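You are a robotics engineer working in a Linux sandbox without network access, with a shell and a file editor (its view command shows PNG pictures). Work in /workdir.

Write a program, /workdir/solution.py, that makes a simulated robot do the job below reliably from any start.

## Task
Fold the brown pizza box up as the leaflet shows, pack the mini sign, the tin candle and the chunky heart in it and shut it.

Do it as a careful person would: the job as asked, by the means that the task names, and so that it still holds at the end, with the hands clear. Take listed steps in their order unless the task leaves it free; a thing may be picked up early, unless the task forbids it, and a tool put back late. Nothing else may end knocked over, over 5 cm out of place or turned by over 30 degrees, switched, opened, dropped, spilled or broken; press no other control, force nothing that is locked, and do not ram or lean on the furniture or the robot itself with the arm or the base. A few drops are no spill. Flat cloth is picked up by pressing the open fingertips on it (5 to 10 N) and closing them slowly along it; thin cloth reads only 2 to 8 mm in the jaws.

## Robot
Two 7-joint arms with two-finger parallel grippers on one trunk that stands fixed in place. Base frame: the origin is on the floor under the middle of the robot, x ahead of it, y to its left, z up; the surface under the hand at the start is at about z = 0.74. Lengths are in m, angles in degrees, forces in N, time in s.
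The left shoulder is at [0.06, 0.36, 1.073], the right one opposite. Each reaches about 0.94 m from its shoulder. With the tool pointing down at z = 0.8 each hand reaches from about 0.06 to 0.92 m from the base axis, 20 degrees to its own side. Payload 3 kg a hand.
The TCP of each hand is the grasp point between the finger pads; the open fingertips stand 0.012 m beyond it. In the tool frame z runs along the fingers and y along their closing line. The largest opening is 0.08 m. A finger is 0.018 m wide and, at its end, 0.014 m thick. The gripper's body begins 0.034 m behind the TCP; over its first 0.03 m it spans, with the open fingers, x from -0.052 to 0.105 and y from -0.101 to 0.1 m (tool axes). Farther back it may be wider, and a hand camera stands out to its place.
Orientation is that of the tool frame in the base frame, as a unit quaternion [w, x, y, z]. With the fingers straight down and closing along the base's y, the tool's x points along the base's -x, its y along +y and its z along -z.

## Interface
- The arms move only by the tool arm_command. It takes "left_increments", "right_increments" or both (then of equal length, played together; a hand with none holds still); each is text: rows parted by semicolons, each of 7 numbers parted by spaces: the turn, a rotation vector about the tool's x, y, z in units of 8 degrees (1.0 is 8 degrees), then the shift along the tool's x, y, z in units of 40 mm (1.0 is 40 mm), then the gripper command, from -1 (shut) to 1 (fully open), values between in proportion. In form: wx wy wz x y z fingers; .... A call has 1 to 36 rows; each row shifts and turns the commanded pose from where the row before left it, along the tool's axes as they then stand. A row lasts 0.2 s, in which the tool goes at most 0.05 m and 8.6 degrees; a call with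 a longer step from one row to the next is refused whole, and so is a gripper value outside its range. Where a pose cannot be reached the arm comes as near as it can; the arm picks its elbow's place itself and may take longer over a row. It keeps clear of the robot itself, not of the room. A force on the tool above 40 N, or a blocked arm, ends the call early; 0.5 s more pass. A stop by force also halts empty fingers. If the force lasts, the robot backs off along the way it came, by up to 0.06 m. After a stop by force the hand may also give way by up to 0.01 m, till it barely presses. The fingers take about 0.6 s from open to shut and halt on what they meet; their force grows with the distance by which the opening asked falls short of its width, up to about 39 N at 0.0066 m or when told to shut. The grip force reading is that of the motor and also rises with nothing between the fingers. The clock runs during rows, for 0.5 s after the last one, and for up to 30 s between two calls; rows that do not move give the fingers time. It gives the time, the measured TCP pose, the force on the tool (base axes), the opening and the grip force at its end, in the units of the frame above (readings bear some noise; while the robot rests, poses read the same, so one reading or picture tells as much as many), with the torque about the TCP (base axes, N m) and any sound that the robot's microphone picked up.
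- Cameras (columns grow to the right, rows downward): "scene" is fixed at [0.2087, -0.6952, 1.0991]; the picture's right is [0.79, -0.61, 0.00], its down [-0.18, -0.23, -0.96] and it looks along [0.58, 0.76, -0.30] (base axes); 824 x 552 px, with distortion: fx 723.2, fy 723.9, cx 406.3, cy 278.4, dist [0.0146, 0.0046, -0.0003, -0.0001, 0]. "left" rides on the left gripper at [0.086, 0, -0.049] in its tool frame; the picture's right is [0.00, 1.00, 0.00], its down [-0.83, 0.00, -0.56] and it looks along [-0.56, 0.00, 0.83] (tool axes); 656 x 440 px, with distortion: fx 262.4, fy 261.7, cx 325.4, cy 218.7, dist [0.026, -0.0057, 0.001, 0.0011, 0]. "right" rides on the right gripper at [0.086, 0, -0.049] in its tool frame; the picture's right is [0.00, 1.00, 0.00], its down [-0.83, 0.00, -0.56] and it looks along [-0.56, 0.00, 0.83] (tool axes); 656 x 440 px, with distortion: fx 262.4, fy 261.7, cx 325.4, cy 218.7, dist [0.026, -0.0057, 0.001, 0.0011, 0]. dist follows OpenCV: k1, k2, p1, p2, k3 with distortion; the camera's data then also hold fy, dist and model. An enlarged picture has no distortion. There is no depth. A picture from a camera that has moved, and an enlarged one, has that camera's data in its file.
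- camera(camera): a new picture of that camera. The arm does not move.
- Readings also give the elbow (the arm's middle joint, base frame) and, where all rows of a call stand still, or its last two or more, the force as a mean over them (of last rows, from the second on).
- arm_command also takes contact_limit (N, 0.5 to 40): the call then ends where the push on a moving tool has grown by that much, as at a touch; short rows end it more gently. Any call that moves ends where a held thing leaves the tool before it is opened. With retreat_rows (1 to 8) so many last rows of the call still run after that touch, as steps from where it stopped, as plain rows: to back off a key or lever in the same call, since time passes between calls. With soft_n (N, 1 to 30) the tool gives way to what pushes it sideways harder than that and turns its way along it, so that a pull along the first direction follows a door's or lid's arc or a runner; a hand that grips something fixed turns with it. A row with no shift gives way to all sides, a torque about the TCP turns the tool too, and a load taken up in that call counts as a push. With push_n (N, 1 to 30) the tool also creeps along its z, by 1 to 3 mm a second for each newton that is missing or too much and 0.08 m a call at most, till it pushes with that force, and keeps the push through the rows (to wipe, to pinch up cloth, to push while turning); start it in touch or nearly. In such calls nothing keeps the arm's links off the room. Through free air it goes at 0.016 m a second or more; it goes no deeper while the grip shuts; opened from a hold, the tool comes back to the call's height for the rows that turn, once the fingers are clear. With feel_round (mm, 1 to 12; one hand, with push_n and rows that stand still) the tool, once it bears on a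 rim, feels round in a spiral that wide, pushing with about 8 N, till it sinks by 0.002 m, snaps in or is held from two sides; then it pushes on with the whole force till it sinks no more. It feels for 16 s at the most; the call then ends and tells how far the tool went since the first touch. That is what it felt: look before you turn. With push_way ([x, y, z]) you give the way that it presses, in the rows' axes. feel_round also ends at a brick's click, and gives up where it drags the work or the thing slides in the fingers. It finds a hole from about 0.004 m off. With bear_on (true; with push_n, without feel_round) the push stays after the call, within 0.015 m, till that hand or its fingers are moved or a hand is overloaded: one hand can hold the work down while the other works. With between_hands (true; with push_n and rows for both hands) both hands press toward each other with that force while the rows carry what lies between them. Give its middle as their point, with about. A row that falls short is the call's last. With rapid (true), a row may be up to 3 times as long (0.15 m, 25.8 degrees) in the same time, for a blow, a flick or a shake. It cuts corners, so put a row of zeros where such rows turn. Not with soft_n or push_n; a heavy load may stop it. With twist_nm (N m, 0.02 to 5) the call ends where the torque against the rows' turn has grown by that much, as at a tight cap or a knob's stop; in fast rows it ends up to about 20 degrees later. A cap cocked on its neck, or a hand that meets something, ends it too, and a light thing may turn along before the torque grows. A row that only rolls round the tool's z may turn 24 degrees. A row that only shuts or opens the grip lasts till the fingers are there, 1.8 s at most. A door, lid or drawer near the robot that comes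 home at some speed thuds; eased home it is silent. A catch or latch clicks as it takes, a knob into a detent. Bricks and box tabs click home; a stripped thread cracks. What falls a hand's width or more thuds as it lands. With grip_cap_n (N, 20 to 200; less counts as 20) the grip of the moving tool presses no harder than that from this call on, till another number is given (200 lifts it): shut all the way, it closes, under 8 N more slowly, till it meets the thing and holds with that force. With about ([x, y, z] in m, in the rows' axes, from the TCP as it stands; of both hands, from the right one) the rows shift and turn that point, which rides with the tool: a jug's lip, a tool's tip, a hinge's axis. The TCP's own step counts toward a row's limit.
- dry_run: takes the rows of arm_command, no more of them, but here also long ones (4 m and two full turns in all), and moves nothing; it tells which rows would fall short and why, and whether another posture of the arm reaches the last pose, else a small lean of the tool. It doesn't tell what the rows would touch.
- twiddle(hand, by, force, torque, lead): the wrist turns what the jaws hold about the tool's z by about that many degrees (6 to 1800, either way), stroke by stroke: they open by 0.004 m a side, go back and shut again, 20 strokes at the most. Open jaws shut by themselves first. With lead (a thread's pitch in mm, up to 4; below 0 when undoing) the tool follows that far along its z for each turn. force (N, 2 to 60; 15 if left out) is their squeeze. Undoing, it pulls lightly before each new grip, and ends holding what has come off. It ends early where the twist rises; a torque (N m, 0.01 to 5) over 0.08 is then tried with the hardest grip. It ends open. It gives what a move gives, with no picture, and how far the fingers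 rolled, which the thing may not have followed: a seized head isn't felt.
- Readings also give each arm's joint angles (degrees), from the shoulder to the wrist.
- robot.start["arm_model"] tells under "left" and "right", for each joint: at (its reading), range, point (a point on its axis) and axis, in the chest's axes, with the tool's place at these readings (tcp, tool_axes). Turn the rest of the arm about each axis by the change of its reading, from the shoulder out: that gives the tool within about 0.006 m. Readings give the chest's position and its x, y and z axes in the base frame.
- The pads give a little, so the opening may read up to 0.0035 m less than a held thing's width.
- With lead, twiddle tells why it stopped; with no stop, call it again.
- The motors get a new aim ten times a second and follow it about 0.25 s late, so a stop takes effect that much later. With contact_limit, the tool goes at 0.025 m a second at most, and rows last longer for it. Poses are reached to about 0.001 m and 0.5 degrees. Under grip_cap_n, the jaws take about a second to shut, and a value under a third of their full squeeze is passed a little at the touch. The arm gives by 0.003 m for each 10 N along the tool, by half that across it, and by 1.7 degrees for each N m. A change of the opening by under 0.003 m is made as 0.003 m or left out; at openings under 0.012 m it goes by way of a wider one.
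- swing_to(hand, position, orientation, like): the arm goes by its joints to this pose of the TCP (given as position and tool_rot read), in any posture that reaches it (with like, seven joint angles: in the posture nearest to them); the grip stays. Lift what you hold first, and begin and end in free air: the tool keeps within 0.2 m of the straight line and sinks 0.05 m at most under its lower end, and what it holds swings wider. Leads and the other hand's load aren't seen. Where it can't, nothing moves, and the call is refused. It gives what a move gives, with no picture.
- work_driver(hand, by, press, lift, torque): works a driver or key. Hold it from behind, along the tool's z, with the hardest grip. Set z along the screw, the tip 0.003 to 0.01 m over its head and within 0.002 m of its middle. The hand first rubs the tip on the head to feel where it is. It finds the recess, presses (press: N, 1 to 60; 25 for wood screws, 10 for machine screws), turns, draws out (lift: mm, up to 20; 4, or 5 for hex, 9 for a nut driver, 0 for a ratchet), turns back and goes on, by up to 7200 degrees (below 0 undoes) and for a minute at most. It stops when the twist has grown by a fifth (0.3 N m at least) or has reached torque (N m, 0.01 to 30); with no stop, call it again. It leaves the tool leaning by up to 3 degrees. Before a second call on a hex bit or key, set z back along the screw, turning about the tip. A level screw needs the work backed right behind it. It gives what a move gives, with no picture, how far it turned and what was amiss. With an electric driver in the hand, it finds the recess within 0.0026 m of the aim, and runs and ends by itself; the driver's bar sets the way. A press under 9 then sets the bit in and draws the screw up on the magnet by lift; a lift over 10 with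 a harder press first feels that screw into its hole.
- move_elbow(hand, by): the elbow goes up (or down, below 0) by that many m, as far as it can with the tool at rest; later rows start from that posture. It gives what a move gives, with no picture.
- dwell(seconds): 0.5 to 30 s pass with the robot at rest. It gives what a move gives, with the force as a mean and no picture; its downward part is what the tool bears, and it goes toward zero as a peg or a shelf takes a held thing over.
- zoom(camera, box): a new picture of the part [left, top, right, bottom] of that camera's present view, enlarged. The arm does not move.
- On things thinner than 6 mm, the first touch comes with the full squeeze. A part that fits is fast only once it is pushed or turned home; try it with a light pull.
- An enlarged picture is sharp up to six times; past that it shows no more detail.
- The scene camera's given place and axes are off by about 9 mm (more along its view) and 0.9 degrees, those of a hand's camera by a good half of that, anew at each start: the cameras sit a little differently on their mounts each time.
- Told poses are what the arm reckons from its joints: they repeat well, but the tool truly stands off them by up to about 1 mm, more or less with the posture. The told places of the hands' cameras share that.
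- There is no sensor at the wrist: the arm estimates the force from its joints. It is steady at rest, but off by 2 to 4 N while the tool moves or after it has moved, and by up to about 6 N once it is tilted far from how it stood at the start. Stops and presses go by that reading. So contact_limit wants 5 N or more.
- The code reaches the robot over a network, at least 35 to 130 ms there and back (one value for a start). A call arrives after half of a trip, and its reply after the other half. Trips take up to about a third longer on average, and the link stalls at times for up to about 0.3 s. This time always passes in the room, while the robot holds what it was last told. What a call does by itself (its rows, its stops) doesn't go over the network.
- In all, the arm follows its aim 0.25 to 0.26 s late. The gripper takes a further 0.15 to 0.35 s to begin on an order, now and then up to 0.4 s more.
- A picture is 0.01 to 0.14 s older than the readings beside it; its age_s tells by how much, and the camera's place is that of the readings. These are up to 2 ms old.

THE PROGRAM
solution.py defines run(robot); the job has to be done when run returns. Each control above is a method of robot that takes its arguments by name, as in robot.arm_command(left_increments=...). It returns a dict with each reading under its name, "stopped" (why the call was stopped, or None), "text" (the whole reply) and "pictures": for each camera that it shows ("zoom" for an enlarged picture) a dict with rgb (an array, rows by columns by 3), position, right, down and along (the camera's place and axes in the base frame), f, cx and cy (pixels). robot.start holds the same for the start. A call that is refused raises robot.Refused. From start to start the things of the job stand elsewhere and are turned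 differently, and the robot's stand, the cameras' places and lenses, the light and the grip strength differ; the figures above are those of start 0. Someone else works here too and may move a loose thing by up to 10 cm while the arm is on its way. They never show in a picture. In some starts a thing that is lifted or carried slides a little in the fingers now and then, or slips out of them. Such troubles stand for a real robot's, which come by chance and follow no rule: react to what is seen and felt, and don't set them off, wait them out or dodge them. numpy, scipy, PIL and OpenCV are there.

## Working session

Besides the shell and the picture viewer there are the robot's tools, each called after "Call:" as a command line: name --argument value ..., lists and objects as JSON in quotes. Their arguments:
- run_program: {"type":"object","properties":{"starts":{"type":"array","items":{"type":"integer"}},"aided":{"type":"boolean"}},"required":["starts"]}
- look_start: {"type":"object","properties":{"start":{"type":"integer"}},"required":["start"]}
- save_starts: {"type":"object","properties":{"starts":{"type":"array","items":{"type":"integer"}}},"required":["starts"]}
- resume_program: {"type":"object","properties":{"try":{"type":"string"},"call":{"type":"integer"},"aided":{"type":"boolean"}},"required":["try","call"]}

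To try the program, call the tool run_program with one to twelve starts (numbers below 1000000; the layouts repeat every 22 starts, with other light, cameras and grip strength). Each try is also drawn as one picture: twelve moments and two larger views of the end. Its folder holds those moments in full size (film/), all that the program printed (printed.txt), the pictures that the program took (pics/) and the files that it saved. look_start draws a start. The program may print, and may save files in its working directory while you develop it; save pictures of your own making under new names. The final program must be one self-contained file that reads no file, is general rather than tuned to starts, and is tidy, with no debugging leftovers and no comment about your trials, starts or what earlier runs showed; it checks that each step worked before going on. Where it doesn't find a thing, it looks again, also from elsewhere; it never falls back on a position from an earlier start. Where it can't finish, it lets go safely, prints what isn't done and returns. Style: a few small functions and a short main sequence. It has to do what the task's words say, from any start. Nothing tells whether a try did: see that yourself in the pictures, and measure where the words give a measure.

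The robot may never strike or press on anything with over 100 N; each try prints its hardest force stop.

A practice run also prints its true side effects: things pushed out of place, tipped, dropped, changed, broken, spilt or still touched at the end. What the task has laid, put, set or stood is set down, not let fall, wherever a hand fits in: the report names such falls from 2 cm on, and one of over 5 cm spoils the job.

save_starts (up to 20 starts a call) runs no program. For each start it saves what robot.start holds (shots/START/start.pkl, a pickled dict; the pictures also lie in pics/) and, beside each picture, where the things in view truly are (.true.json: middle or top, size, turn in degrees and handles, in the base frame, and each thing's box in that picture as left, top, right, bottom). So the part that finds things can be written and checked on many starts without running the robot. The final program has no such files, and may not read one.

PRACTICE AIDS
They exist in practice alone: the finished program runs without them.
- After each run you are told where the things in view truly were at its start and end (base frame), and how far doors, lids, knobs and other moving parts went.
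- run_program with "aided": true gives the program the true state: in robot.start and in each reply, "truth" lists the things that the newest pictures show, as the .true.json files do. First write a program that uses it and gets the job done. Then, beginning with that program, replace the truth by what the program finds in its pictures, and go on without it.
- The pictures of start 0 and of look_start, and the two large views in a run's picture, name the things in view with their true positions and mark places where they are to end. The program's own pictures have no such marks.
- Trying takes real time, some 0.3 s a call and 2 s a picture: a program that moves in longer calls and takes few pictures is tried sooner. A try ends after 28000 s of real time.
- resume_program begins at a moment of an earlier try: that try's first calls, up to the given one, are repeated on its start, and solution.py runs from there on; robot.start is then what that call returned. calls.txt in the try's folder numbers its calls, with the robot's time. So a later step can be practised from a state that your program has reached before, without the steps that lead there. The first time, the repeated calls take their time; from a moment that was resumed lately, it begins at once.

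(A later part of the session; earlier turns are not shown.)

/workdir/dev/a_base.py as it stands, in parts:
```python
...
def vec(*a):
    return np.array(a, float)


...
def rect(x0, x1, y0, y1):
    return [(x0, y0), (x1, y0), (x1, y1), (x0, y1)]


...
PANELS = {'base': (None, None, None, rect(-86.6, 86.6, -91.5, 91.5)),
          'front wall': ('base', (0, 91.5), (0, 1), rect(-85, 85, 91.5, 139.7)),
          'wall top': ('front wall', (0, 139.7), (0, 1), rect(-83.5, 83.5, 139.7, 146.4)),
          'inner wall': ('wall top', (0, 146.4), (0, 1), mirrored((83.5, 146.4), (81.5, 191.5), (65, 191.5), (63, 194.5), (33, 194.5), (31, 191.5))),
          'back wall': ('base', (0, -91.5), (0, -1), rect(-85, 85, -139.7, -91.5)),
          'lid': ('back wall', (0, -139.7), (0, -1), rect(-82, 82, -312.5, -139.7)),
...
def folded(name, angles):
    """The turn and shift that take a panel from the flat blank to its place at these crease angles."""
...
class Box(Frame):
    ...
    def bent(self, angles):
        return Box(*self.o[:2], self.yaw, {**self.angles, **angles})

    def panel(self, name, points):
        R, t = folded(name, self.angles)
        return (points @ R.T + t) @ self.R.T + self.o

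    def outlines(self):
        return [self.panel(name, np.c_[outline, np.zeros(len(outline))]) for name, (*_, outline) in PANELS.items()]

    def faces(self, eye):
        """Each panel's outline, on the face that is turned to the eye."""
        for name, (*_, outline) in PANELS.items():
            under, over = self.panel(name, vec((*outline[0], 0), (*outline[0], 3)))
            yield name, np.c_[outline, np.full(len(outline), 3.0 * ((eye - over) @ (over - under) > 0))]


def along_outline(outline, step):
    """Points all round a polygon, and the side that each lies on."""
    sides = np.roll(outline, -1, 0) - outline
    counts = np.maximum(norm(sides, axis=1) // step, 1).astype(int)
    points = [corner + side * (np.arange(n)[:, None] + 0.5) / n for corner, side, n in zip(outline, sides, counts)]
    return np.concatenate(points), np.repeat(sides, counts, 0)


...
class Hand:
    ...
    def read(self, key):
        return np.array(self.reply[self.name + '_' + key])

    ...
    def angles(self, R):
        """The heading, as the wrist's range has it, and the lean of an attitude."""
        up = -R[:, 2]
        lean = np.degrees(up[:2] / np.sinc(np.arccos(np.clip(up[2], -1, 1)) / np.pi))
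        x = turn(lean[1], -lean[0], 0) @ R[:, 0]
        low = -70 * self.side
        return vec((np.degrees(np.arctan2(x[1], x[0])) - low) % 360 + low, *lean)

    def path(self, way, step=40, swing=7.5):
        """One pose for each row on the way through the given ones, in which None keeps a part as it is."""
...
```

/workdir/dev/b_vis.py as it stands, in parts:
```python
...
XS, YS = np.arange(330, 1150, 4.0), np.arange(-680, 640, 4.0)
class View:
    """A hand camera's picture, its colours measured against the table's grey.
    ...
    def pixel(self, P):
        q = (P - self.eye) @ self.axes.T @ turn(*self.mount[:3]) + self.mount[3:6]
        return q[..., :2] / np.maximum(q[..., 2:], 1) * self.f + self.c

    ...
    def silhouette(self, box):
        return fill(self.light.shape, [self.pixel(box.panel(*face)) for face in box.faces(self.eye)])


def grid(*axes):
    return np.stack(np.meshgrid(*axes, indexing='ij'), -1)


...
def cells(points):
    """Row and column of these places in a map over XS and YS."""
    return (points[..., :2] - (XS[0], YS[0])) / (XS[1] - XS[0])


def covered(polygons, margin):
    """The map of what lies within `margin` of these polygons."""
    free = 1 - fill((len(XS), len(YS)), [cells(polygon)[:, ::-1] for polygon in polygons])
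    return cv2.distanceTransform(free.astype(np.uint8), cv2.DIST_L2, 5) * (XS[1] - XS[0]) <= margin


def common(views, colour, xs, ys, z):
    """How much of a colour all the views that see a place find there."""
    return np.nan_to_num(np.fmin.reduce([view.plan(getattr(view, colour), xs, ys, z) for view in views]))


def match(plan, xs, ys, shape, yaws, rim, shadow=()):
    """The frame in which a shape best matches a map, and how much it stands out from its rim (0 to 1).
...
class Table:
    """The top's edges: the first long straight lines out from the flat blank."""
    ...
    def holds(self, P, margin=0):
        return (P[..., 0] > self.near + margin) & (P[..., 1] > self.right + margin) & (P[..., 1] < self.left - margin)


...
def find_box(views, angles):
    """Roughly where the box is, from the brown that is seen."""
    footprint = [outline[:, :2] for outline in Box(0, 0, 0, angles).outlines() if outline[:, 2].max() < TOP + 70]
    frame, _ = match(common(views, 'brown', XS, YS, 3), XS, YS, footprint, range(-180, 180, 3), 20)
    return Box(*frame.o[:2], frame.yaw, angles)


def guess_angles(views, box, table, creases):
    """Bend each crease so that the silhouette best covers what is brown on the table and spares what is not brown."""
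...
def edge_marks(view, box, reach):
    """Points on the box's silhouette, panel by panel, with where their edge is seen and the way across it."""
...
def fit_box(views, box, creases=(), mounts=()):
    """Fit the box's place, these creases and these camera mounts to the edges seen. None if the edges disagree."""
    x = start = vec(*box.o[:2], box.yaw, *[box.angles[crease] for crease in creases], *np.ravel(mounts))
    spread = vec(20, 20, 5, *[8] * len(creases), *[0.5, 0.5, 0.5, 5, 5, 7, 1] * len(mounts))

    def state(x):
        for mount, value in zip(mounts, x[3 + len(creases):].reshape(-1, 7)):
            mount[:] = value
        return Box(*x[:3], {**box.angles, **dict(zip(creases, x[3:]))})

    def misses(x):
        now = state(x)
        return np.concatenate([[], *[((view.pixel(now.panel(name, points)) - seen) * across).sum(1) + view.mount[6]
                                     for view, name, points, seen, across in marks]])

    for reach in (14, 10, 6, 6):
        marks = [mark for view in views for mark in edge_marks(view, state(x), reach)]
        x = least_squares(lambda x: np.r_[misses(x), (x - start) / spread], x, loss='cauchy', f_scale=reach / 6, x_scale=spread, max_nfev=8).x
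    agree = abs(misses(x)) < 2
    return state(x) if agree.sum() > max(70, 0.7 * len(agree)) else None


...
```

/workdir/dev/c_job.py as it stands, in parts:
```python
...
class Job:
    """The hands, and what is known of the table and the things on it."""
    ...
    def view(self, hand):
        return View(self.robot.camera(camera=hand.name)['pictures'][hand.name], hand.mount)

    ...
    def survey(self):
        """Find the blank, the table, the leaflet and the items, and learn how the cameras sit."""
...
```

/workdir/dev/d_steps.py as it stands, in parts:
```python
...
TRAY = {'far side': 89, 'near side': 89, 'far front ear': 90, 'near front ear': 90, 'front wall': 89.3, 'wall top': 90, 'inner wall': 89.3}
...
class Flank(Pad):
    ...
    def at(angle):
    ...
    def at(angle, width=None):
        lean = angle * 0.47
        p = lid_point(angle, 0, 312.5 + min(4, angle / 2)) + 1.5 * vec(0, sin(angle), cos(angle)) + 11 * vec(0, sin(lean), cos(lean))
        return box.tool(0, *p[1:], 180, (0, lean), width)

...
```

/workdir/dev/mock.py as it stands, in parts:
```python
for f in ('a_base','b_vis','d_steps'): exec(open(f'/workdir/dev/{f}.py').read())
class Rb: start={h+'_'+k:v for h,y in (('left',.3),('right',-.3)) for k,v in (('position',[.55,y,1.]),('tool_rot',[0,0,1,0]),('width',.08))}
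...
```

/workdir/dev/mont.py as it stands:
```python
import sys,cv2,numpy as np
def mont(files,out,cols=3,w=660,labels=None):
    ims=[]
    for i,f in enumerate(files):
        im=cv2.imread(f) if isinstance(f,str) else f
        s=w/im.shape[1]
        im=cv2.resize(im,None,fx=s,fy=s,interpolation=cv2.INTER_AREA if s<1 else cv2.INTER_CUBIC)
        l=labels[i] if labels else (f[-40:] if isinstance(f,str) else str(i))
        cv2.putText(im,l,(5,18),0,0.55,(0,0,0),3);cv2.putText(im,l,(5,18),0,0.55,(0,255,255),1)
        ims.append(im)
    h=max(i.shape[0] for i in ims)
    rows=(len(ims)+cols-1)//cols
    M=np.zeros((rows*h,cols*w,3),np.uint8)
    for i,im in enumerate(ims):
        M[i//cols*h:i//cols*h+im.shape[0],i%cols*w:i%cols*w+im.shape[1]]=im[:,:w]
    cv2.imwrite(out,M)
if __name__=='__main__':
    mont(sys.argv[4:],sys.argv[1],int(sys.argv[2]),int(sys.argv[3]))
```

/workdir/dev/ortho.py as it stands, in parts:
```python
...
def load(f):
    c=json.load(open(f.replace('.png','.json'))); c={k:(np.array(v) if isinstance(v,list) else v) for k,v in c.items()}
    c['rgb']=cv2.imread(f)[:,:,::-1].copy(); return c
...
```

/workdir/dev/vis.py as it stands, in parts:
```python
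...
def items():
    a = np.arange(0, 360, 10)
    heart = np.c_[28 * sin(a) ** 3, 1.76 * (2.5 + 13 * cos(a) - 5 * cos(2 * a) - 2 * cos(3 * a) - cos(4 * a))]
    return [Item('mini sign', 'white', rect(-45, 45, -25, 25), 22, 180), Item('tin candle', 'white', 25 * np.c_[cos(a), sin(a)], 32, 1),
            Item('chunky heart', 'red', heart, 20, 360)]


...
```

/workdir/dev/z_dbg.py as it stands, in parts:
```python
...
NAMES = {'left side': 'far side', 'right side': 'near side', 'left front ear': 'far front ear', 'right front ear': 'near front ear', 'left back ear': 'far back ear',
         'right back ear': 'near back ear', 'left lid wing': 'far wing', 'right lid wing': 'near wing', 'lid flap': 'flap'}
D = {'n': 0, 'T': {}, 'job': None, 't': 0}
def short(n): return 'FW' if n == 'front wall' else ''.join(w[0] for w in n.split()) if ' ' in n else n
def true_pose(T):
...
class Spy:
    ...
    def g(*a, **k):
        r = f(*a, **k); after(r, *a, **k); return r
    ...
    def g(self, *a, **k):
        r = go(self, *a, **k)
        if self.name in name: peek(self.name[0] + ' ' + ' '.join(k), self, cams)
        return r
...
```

Call:
resume_program --try "091_start6" --call 177 --aided true

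```text
start 6: the program ran to its end; ended at 391 s after 45 calls; force stops 0; side effects: none; picture: runs/098_start6/film.png
truly, at the start (base frame, m): brown pizza box middle [0.574, 0.095, 0.741], turned -177.0 degrees; mini sign middle [0.618, -0.327, 0.751], turned -92.0 degrees; brown pizza box inside top [0.574, 0.094, 0.743], turned -177.0 degrees; tin candle middle [0.844, -0.317, 0.756], turned -105.0 degrees; chunky heart middle [0.659, 0.348, 0.75], turned 83.0 degrees; brown pizza box front wall middle [0.567, 0.211, 0.741], turned to -0.0 degrees (shut 90.0, open 0.0); brown pizza box wall top middle [0.566, 0.238, 0.741], turned to -0.0 degrees (shut 90.0, open 0.0); brown pizza box inner wall middle [0.564, 0.265, 0.741], turned to 0.0 degrees (shut 90.0, open 0.0); brown pizza box left front ear middle [0.678, 0.219, 0.741], turned to -0.0 degrees (shut 90.0, open 0.0); brown pizza box left side middle [0.684, 0.102, 0.741], turned to 0.0 degrees (shut 90.0, open 0.0); brown pizza box right front ear middle [0.457, 0.206, 0.741], turned to -0.0 degrees (shut 90.0, open 0.0); brown pizza box right lid wing middle [0.486, -0.139, 0.741], turned to 0.0 degrees (shut 90.0, open 0.0); brown pizza box right side middle [0.463, 0.089, 0.741], turned to -0.0 degrees (shut 90.0, open 0.0); brown pizza box lid flap middle [0.593, -0.236, 0.741], turned to 0.0 degrees (shut 90.0, open 0.0); brown pizza box lid middle [0.587, -0.131, 0.741], turned to 0.0 degrees (shut 90.0, open 0.0); brown pizza box back wall middle [0.58, -0.02, 0.741], turned to -0.0 degrees (shut 90.0, open 0.0)
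truly, at the end (base frame, m): brown pizza box middle [0.548, 0.11, 0.742], turned -177.0 degrees; mini sign middle [0.666, -0.346, 0.751], turned -93.0 degrees; brown pizza box inside top [0.548, 0.109, 0.743], turned -177.0 degrees; tin candle middle [0.844, -0.317, 0.756], turned -105.0 degrees; chunky heart middle [0.665, 0.364, 0.75], turned 84.0 degrees; brown pizza box wall top middle [0.543, 0.199, 0.79], turned to 89.6 degrees (shut 90.0, open 0.0); brown pizza box inner wall middle [0.543, 0.195, 0.766], turned to 89.6 degrees (shut 90.0, open 0.0); brown pizza box front wall middle [0.543, 0.202, 0.766], turned to 89.4 degrees (shut 90.0, open 0.0); brown pizza box right front ear middle [0.486, 0.195, 0.766], turned to 89.6 degrees (shut 90.0, open 0.0); brown pizza box left front ear middle [0.601, 0.202, 0.766], turned to 89.6 degrees (shut 90.0, open 0.0); brown pizza box left lid wing middle [0.661, -0.113, 0.742], turned to 0.2 degrees (shut 90.0, open 0.0); brown pizza box left back ear middle [0.644, 0.0, 0.765], turned to -6.7 degrees (shut 90.0, open 0.0); brown pizza box right side middle [0.461, 0.106, 0.766], turned to 89.2 degrees (shut 90.0, open 0.0); brown pizza box left side middle [0.635, 0.115, 0.766], turned to 89.2 degrees (shut 90.0, open 0.0); brown pizza box lid middle [0.56, -0.116, 0.741], turned to 0.1 degrees (shut 90.0, open 0.0); brown pizza box back wall middle [0.554, -0.005, 0.742], turned to -0.1 degrees (shut 90.0, open 0.0)
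truly, parts that move: brown pizza box front wall turns from 90 (shut) to 0 (open) degrees: -0 at the start, -0 to 90.5 on the way, 89.4 at the end; brown pizza box wall top turns from 90 (shut) to 0 (open) degrees: -0 at the start, -0 to 98.4 on the way, 89.6 at the end; brown pizza box inner wall turns from 90 (shut) to 0 (open) degrees: 0 at the start, 0 to 106.8 on the way, 89.6 at the end; brown pizza box left front ear turns from 90 (shut) to 0 (open) degrees: -0 at the start, -0 to 119.2 on the way, 89.6 at the end; brown pizza box left side turns from 90 (shut) to 0 (open) degrees: 0 at the start, 0 to 90.5 on the way, 89.2 at the end; brown pizza box right front ear turns from 90 (shut) to 0 (open) degrees: -0 at the start, -0 to 117.1 on the way, 89.6 at the end; brown pizza box right lid wing turns from 90 (shut) to 0 (open) degrees: 0 at the start, 0 to 0.2 on the way, 0.2 at the end; brown pizza box right side turns from 90 (shut) to 0 (open) degrees: -0 at the start, -0 to 90.5 on the way, 89.2 at the end
177/0s roll_front
185/344s    l | wt=64 iw=13 FW=75 nfe=97 ffe=98 nbe=-11 ns=71 fbe=-7 fs=70 | [549.8 108.6   3.7] | tip [  0.1 102.7  58.5] F [1.1 2.1 4.8] w 40.5
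187/346s    L | FW=86 nfe=114 ffe=116 ns=74 fs=74 | [549.8 108.6   3.7] | tip [ 0.4 90.3 53.3] F [0.4 1.9 9.3] w 40.9
189/347s    L | wt=66 | [549.8 108.6   3.7] | tip [ 0.3 88.4 52.8] F [0.2 1.3 8.1] w 36.2
191/349s    L | wt=68 iw=12 nfe=117 ffe=118 ns=76 fs=76 | [550.  108.6   3.7] | tip [ 0.3 84.9 52. ] F [-0.1  1.5  6.3] w 32.6
193/350s    L | wt=69 | [550.  108.6   3.7] | tip [ 0.3 83.  51.9] F [1.3 0.9 6.6] w 28.1
197/356s    r | wt=70 iw=11 ns=87 nfe=89 fs=77 | [550.  108.6   3.7] | tip [ 0.4 83.  51.5] F [1.4 0.7 6.2] w 28.1
201/363s    r | wt=75 fs=87 ffe=89 | [549.4 108.8   3.4] | tip [ 0.3 83.3 50.2] F [1.7 1.4 2.9] w 28.1
205/367s    L | wt=85 iw=12 nfe=91 ffe=91 ns=88 fs=88 | [549.4 108.8   3.4] | tip [ 0.3 82.  46.7] F [2.2 0.9 4. ] w 27.7
207/368s    L | wt=93 iw=13 FW=89 ns=90 fs=90 | [549.4 108.8   3.4] | tip [ 0.3 80.7 41.8] F [0.2 0.2 5.9] w 27.9
209/369s    L | wt=98 iw=20 FW=90 nfe=92 ffe=92 ns=90 fs=90 | [549.4 108.8   3.4] | tip [ 0.5 79.4 35.9] F [ 1.5 -1.4  8.1] w 28.1
211/371s    L | iw=44 nfe=91 ffe=91 | [549.4 108.8   3.4] | tip [ 0.6 79.4 22.5] F [ 1.  -1.5  4.9] w 28.3
219/387s    heard: click, click
```

```bash
cd /workdir && cat >> dev/z_dbg.py <<'E'
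_view_init = View.__init__
def _vi(self, picture, mount):
    _view_init(self, picture, mount); self.raw = {**picture, 'rgb': cv2.imencode('.png', picture['rgb'])[1]}
View.__init__ = _vi
_measure = Job.measure
def _m(self, views, box, creases):
    if not hasattr(views[0], 'saved'):
        views[0].saved = True
        pickle.dump(dict(views=[(v.raw, v.mount.copy()) for v in views], box=vars(box), creases=dict(creases), table=vars(self.table), truth=D['T']), open('look_%d.pkl' % D['n'], 'wb'))
    return _measure(self, views, box, creases)
Job.measure = _m
E
cat > dev/off2.py <<'E'
import sys, json, glob, pickle, time
for f in ('a_base', 'b_vis', 'c_job', 'd_steps', 'e_main', 'z_dbg'): exec(open(f'/workdir/dev/{f}.py').read())
sys.path.insert(0, '/workdir/dev')
from mont import mont
def make(cls, d):
    o = cls.__new__(cls); o.__dict__.update(d); return o
def pic(path):
    d = json.load(open(path + '.json')); d['rgb'] = cv2.imread(path + '.png')[..., ::-1].copy(); return d
def load_look(path):
    L = pickle.load(open(path, 'rb'))
    views = [View({**r, 'rgb': cv2.imdecode(r['rgb'], 1)}, m) for r, m in L['views']]
    return views, make(Box, L['box']), L['creases'], make(Table, L['table']), L['truth']
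def true_angles(T): return {NAMES.get(n[16:], n[16:]): t['now'] for n, t in T.items() if 'now' in t}
def draw(view, box, marks=True, mode='rgb'):
    im = np.clip(view.rgb[..., ::-1] * 130, 0, 255).astype(np.uint8).copy() if mode == 'rgb' else np.repeat(np.clip(getattr(view, mode) * 255, 0, 255).astype(np.uint8)[..., None], 3, 2)
    if box is not None:
        for face in box.faces(view.eye):
            cv2.polylines(im, [np.round(view.pixel(box.panel(*face)) * 16).astype(np.int32)], True, (0, 255, 0), 1, cv2.LINE_AA, 4)
        if marks:
            for _, name, points, seen, across in edge_marks(view, box, 6):
                for p in seen: cv2.circle(im, tuple(np.round(p).astype(int)), 1, (0, 0, 255), -1)
    return im
E
cat runs/091_start6/pics/210_left.json | head -c 600; ls runs/091_start6/pics/*.png | xargs -n1 basename | tr '\n' ' '
```

```text
{"position": [0.5462, 0.345, 1.0314], "right": [0.9987, 0.0504, -0.0045], "down": [0.0443, -0.826, 0.5619], "along": [0.0246, -0.5614, -0.8272], "f": 262.4, "cx": 325.4, "cy": 218.7, "fy": 261.7, "dist": [0.026, -0.0057, 0.001, 0.0011, 0], "model": "radial", "age_s": 0.031}178_right.png 190_scene.png 196_scene.png 202_scene.png 204_scene.png 206_scene.png 208_scene.png 210_left.png 211_right.png 233_left.png 234_right.png 266_left.png 267_right.png 283_left.png 284_right.png 315_left.png 316_right.png 330_left.png 331_right.png 354_left.png 355_right.png 361_left.png 366_left.png 378_left.png 392_left.png 393_right.png 407_left.png 408_right.png 420_left.png 421_right.png 431_left.png 432_right.png 434_left.png 435_right.png 
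```

```bash
cd /workdir && cat > dev/t7.py <<'E'
exec(open('/workdir/dev/off2.py').read())
R='runs/091_start6/'
ims=[]
for st,(a,b) in ((243,(283,284)),(310,(354,355)),(372,(420,421)),(385,(431,432))):
    s=pickle.load(open(R+'state_%d.pkl'%st,'rb')); box=make(Box,s['box'])
    for n,c,m in ((a,'left',0),(b,'right',1)):
        ims.append(draw(View(pic(R+'pics/%d_%s'%(n,c)),s['mounts'][m]),box))
mont(ims,'/tmp/a.png',2,656)
E
python3 dev/t7.py
```

```text
(no output)
```

View /tmp/a.png

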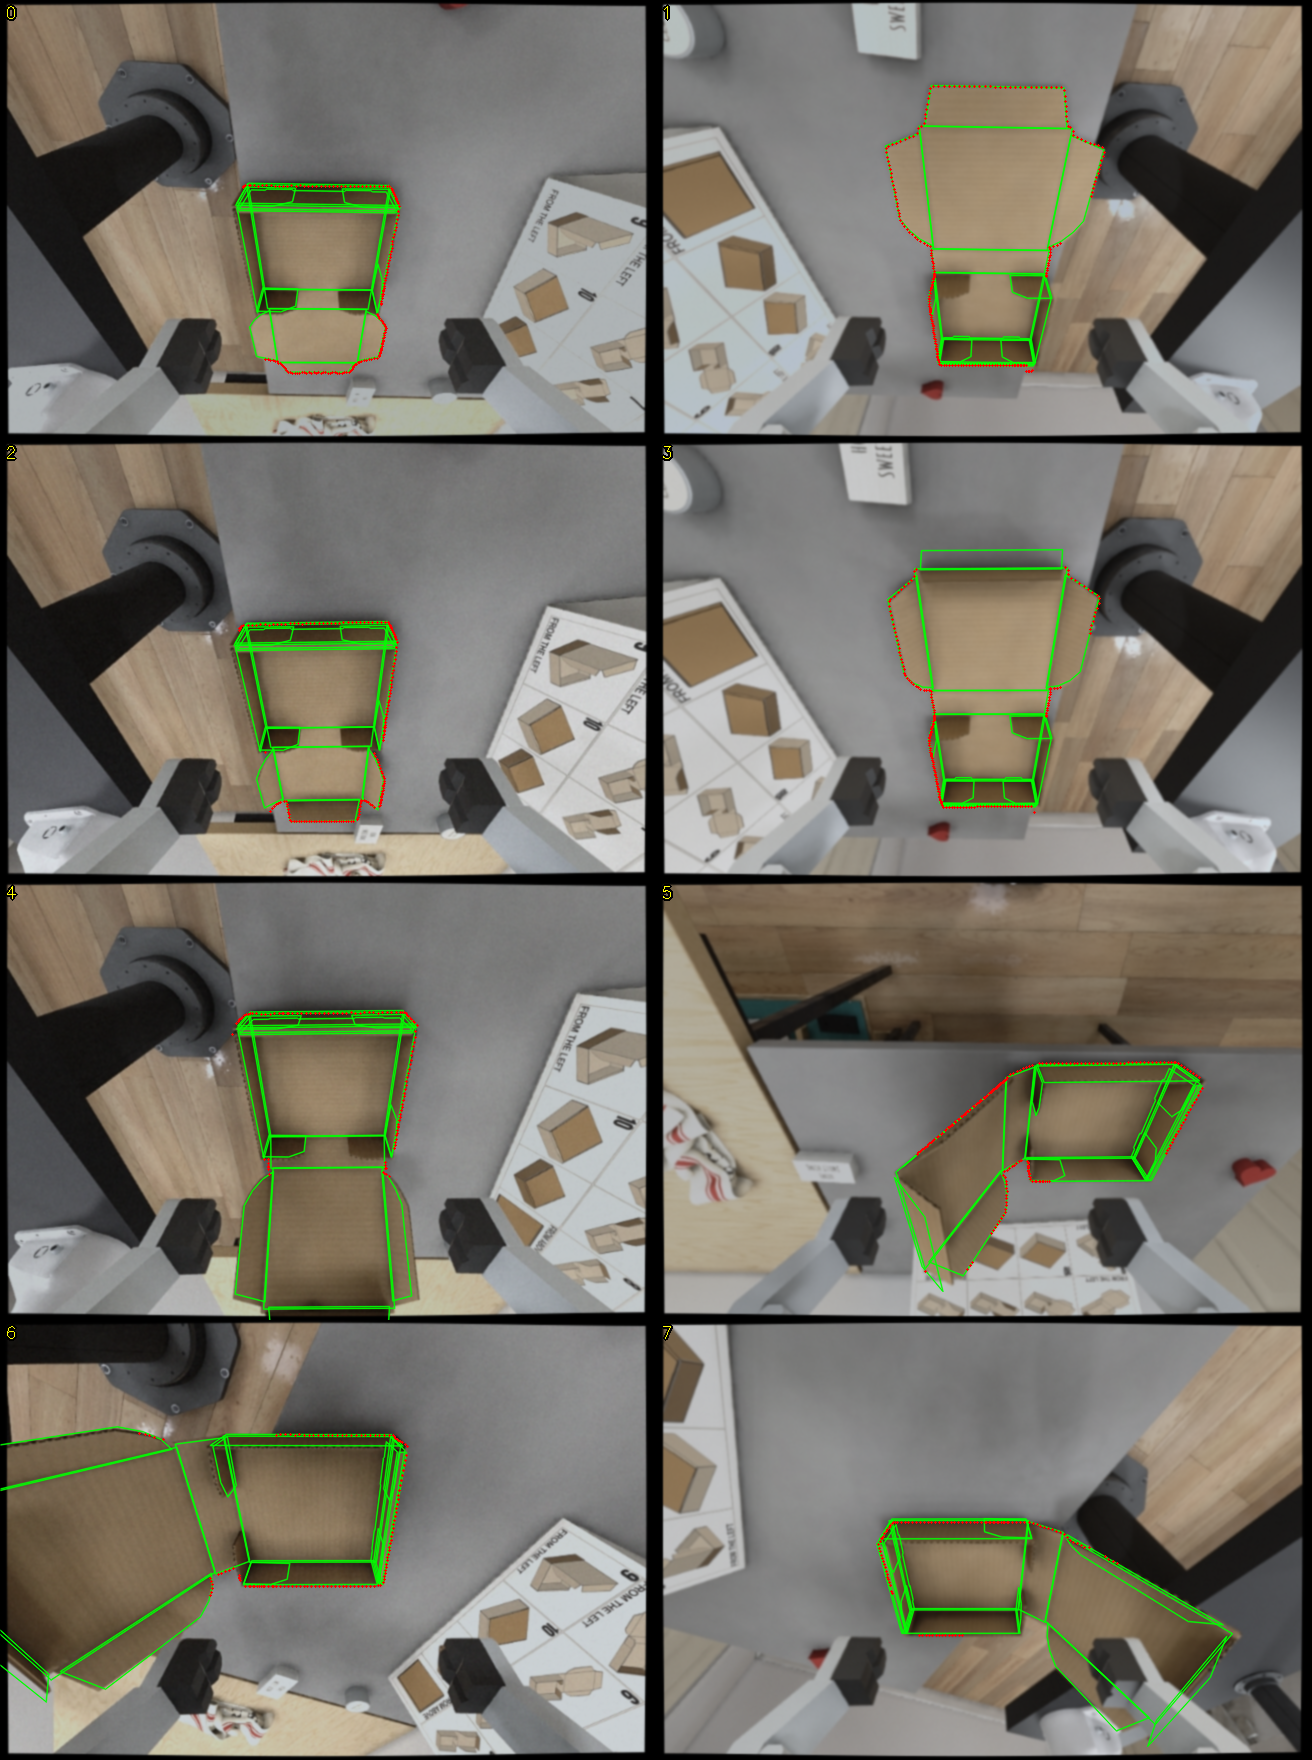

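```bash
cd /workdir && python3 - <<'E'
p='dev/a_base.py'; s=open(p).read()
a=s.index("    def faces(self, eye):"); b=s.index("def along_outline")
s=s[:a]+'''    def faces(self):
        """Each panel's outline as it is seen from above: on its inner face when flat, on its outer face when upright."""
        for name, (*_, outline) in PANELS.items():
            yield name, np.c_[outline, np.full(len(outline), np.clip(4 * folded(name, self.angles)[0][2, 2], 0, 3))]


'''+s[b:]
open(p,'w').write(s)
for p in ('dev/b_vis.py','dev/off2.py'):
    s=open(p).read().replace('faces(self.eye)','faces()').replace('faces(view.eye)','faces()'); open(p,'w').write(s)
p='dev/b_vis.py'; s=open(p).read()
s=s.replace("spread = vec(20, 20, 5, *[8] * len(creases)","spread = vec(20, 20, 5, *[4] * len(creases)")
s=s.replace("""        x = least_squares(lambda x: np.r_[misses(x), (x - start) / spread], x, loss='cauchy', f_scale=reach / 6, x_scale=spread, max_nfev=8).x
""","""        x = least_squares(lambda x: np.r_[np.arctan(misses(x) * 4 / reach) * reach / 4, (x - start) / spread], x, x_scale=spread, max_nfev=8).x
""")
open(p,'w').write(s)
E
cat > dev/t7.py <<'E'
exec(open('/workdir/dev/off2.py').read())
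R='runs/091_start6/'
ims=[]; prev=None
LOOSE={'back wall':41,'lid':22,'far wing':42,'near wing':42}
for st,(a,b),exp,err in ((177,(210,211),{'wall top': 25, 'front wall': 8, 'inner wall': 5},(-.5,.5,-.2)),(198,(233,234),{'front wall': 89, 'wall top': 90, 'inner wall': 89, 'far side': 89, 'near side': 89},(-1.6,.9,-.2)),(228,(266,267),{'front wall': 89, 'wall top': 90, 'inner wall': 89, 'far side': 89, 'near side': 89},(.3,.7,-.6)),
  (243,(283,284),{'far back ear': 90, 'near back ear': 90},(2,.8,-1)),(273,(315,316),{'far wing':50},(1.8,.7,-.8)),(287,(330,331),{'near wing':50},(1.9,.3,-.9)),(310,(354,355),{'flap':88},(2.2,-.3,-.8)),(360,(407,408),{'back wall':15,'lid':0},(1.7,1.4,-.8)),(372,(420,421),LOOSE,(2.2,.7,-.1)),(385,(431,432),LOOSE,(2.4,-.4,0)),(385,(434,435),LOOSE,(2.4,-.4,0))):
    s=pickle.load(open(R+'state_%d.pkl'%st,'rb')); box=make(Box,s['box']); table=make(Table,s['table'])
    true=vec(*box.o[:2],box.yaw)-err
    views=[View(pic(R+'pics/%d_%s'%(n,c)),s['mounts'][m]) for n,c,m in ((a,'left',0),(b,'right',1))]
    if prev: box=box.bent(prev.angles)
    if st==243: box=box.bent(TRAY)
    t=time.time(); g=guess_angles(views,box.bent(exp),table,exp); f=fit_box(views,g,list(exp))
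    print(st,f and vec(*f.o[:2],f.yaw)-true,' '.join('%s %d>%.0f'%(short(c),g.angles[c],(f or g).angles[c]) for c in exp),'%.1fs'%(time.time()-t))
    prev=f or g
    if st in (372,385): ims+=[draw(v,prev) for v in views]
mont(ims,'/tmp/a.png',2,656)
E
python3 dev/t7.py
```

```text
177 [-0.8  0.5 -0.2] wt 10>13 FW 10>7 iw 5>9 0.5s
198 [-1.2  0.9 -0.3] FW 40>48 wt 0>-1 iw 50>47 fs 70>72 ns 80>80 0.6s
228 [ 0.7  0.8 -0.7] FW 89>86 wt 90>91 iw 89>89 fs 89>90 ns 70>65 0.6s
243 [ 0.   0.9 -0.6] fbe 90>91 nbe 90>90 0.4s
273 [-0.5  0.8 -0.4] fw 50>50 0.4s
287 [-0.2  0.4 -0.6] nw 50>42 0.4s
310 [ 0.2  1.3 -0.5] flap 88>79 0.4s
360 [-0.2  2.2 -0.6] bw 15>18 lid 0>-6 0.4s
372 [0.4 1.8 0. ] bw 40>36 lid 20>20 fw 42>56 nw 30>40 0.6s
385 [ 1.1 -0.6 -0.2] bw 40>39 lid 22>12 fw 50>55 nw 50>45 0.5s
385 [ 0.4 -0.1 -0.1] bw 40>40 lid 20>11 fw 42>53 nw 10>10 0.6s
```

```bash
cd /workdir && cat > /tmp/t.py <<'E'
exec(open('/workdir/dev/off2.py').read())
s=pickle.load(open('runs/091_start6/state_385.pkl','rb'))
print([i and (i['o'],i['yaw']) for i in s['items']])
for n in (372,360,310,287,273,243,228,198,177):
    s=pickle.load(open('runs/091_start6/state_%d.pkl'%n,'rb')); print(n,[i and (i['o'][:2],i['yaw']) for i in s['items']])
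E
python3 /tmp/t.py; tail -3 runs/091_start6/calls.txt
```

```text
[(array([959.5, -50.1, 740. ]), 72), (array([ 847. , -320.1,  740. ]), 0), (array([659.5, 347.4, 740. ]), 306)]
372 [(array([959.5, -50.1]), 72), (array([ 842. , -315.1]), 0), (array([659.5, 347.4]), 306)]
360 [(array([959.5, -50.1]), 72), (array([ 842. , -315.1]), 0), (array([659.5, 347.4]), 306)]
310 [(array([959.5, -50.1]), 72), (array([ 842. , -315.1]), 0), (array([657. , 349.9]), 222)]
287 [(array([959.5, -50.1]), 72), (array([ 842. , -315.1]), 0), (array([657. , 342.4]), 312)]
273 [(array([959.5, -50.1]), 72), (array([ 842. , -315.1]), 0), (array([659.5, 349.9]), 312)]
243 [(array([959.5, -50.1]), 72), (array([ 842. , -315.1]), 0), (array([659.5, 349.9]), 312)]
228 [(array([ 662.9, -343.1]), np.float64(87.0)), (array([ 842. , -315.1]), 0), (array([657. , 352.4]), 228)]
198 [(array([ 662.9, -343.1]), np.float64(87.0)), (array([ 842. , -315.1]), 0), (array([664.5, 362.4]), 90)]
177 [(array([ 662.9, -343.1]), np.float64(87.0)), (array([ 842. , -315.1]), 0), (array([664.5, 362.4]), 90)]
383 757.9 s arm_command
384 758.0 s camera
385 758.1 s camera
```

```bash
cd /workdir && ls runs/085_start6/pics/*.png | xargs -n1 basename | head -8 | tr '\n' ' '; cat > dev/t8.py <<'E'
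exec(open('/workdir/dev/off2.py').read())
def surveys():
    R='runs/085_start6/pics/'; names=sorted(glob.glob(R+'*.png'))
    names=[n[:-4] for n in names if 'scene' not in n and not n.endswith(('000_left.png','000_right.png'))][:4]
    M={'left':np.zeros(7),'right':np.zeros(7)}
    yield 6,[View(pic(n),M[n.split('_')[-1]]) for n in names],M,{}
    for k in (2,4,13,15,19):
        S=pickle.load(open('runs/081_start%d/survey.pkl'%k,'rb')); M={'left':np.zeros(7),'right':np.zeros(7)}
        yield k,[View(r['pictures'][c],M[c]) for c,r in S][:4],M,{t['name']:t for c,r in S for t in r['truth']}
if __name__=='__main__':
  ims=[]
  for k,views,M,T in surveys():
    box=fit_box(views,find_box(views,{}),mounts=list(M.values())); table=Table(views,box)
    where = table.holds(grid(XS, YS), 10) & (abs(XS - table.near - 400) < 130)[:, None] & ~covered(box.outlines(), 4)
    P=common(views, 'coloured', XS, YS, 5)
    foot, score = match(P * where, XS, YS, [vec(*rect(0, 24, -210, 210))], range(-30, 31, 2), 28, (50, 0))
    print(k,[v.eye.round() for v in views][::3],vec(*box.o[:2],box.yaw)-(true_pose(T) if T else 0),foot.o,foot.yaw,score)
    im=np.dstack([P*255,P*where*255,P*where*255]).astype(np.uint8)
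    cv2.polylines(im,[cells(np.array([foot.at(*c) for c in rect(0,24,-210,210)]))[:,::-1].round().astype(np.int32)],True,(0,0,255))
    ims.append(im[::-1,::-1].copy())
  mont(ims,'/tmp/a.png',3,440)
E
python3 dev/t8.py
```

```text
000_left.png 000_right.png 000_scene.png 002_left.png 003_right.png 005_left.png 006_right.png 009_left.png 6 [array([ 434.,  200., 1082.]), array([ 689., -475., 1079.])] [574.6  96.6   3. ] [842. -24. 740.] 6 0.2892723083496094
2 [array([ 473.,  210., 1061.]), array([ 650., -417., 1050.])] [-0.2  1.   0.1] [898. -48. 740.] -2 0.3606104254722595
0/0s   STOP the table's edge was not seen xargs: basename: terminated by signal 13
Traceback (most recent call last):
  File "/workdir/dev/t8.py", line 13, in <module>
    box=fit_box(views,find_box(views,{}),mounts=list(M.values())); table=Table(views,box)
                                                                         ~~~~~^^^^^^^^^^^
  File "<string>", line 111, in __init__
  File "<string>", line 111, in <genexpr>
  File "<string>", line 120, in edge
Stopped: the table's edge was not seen
```

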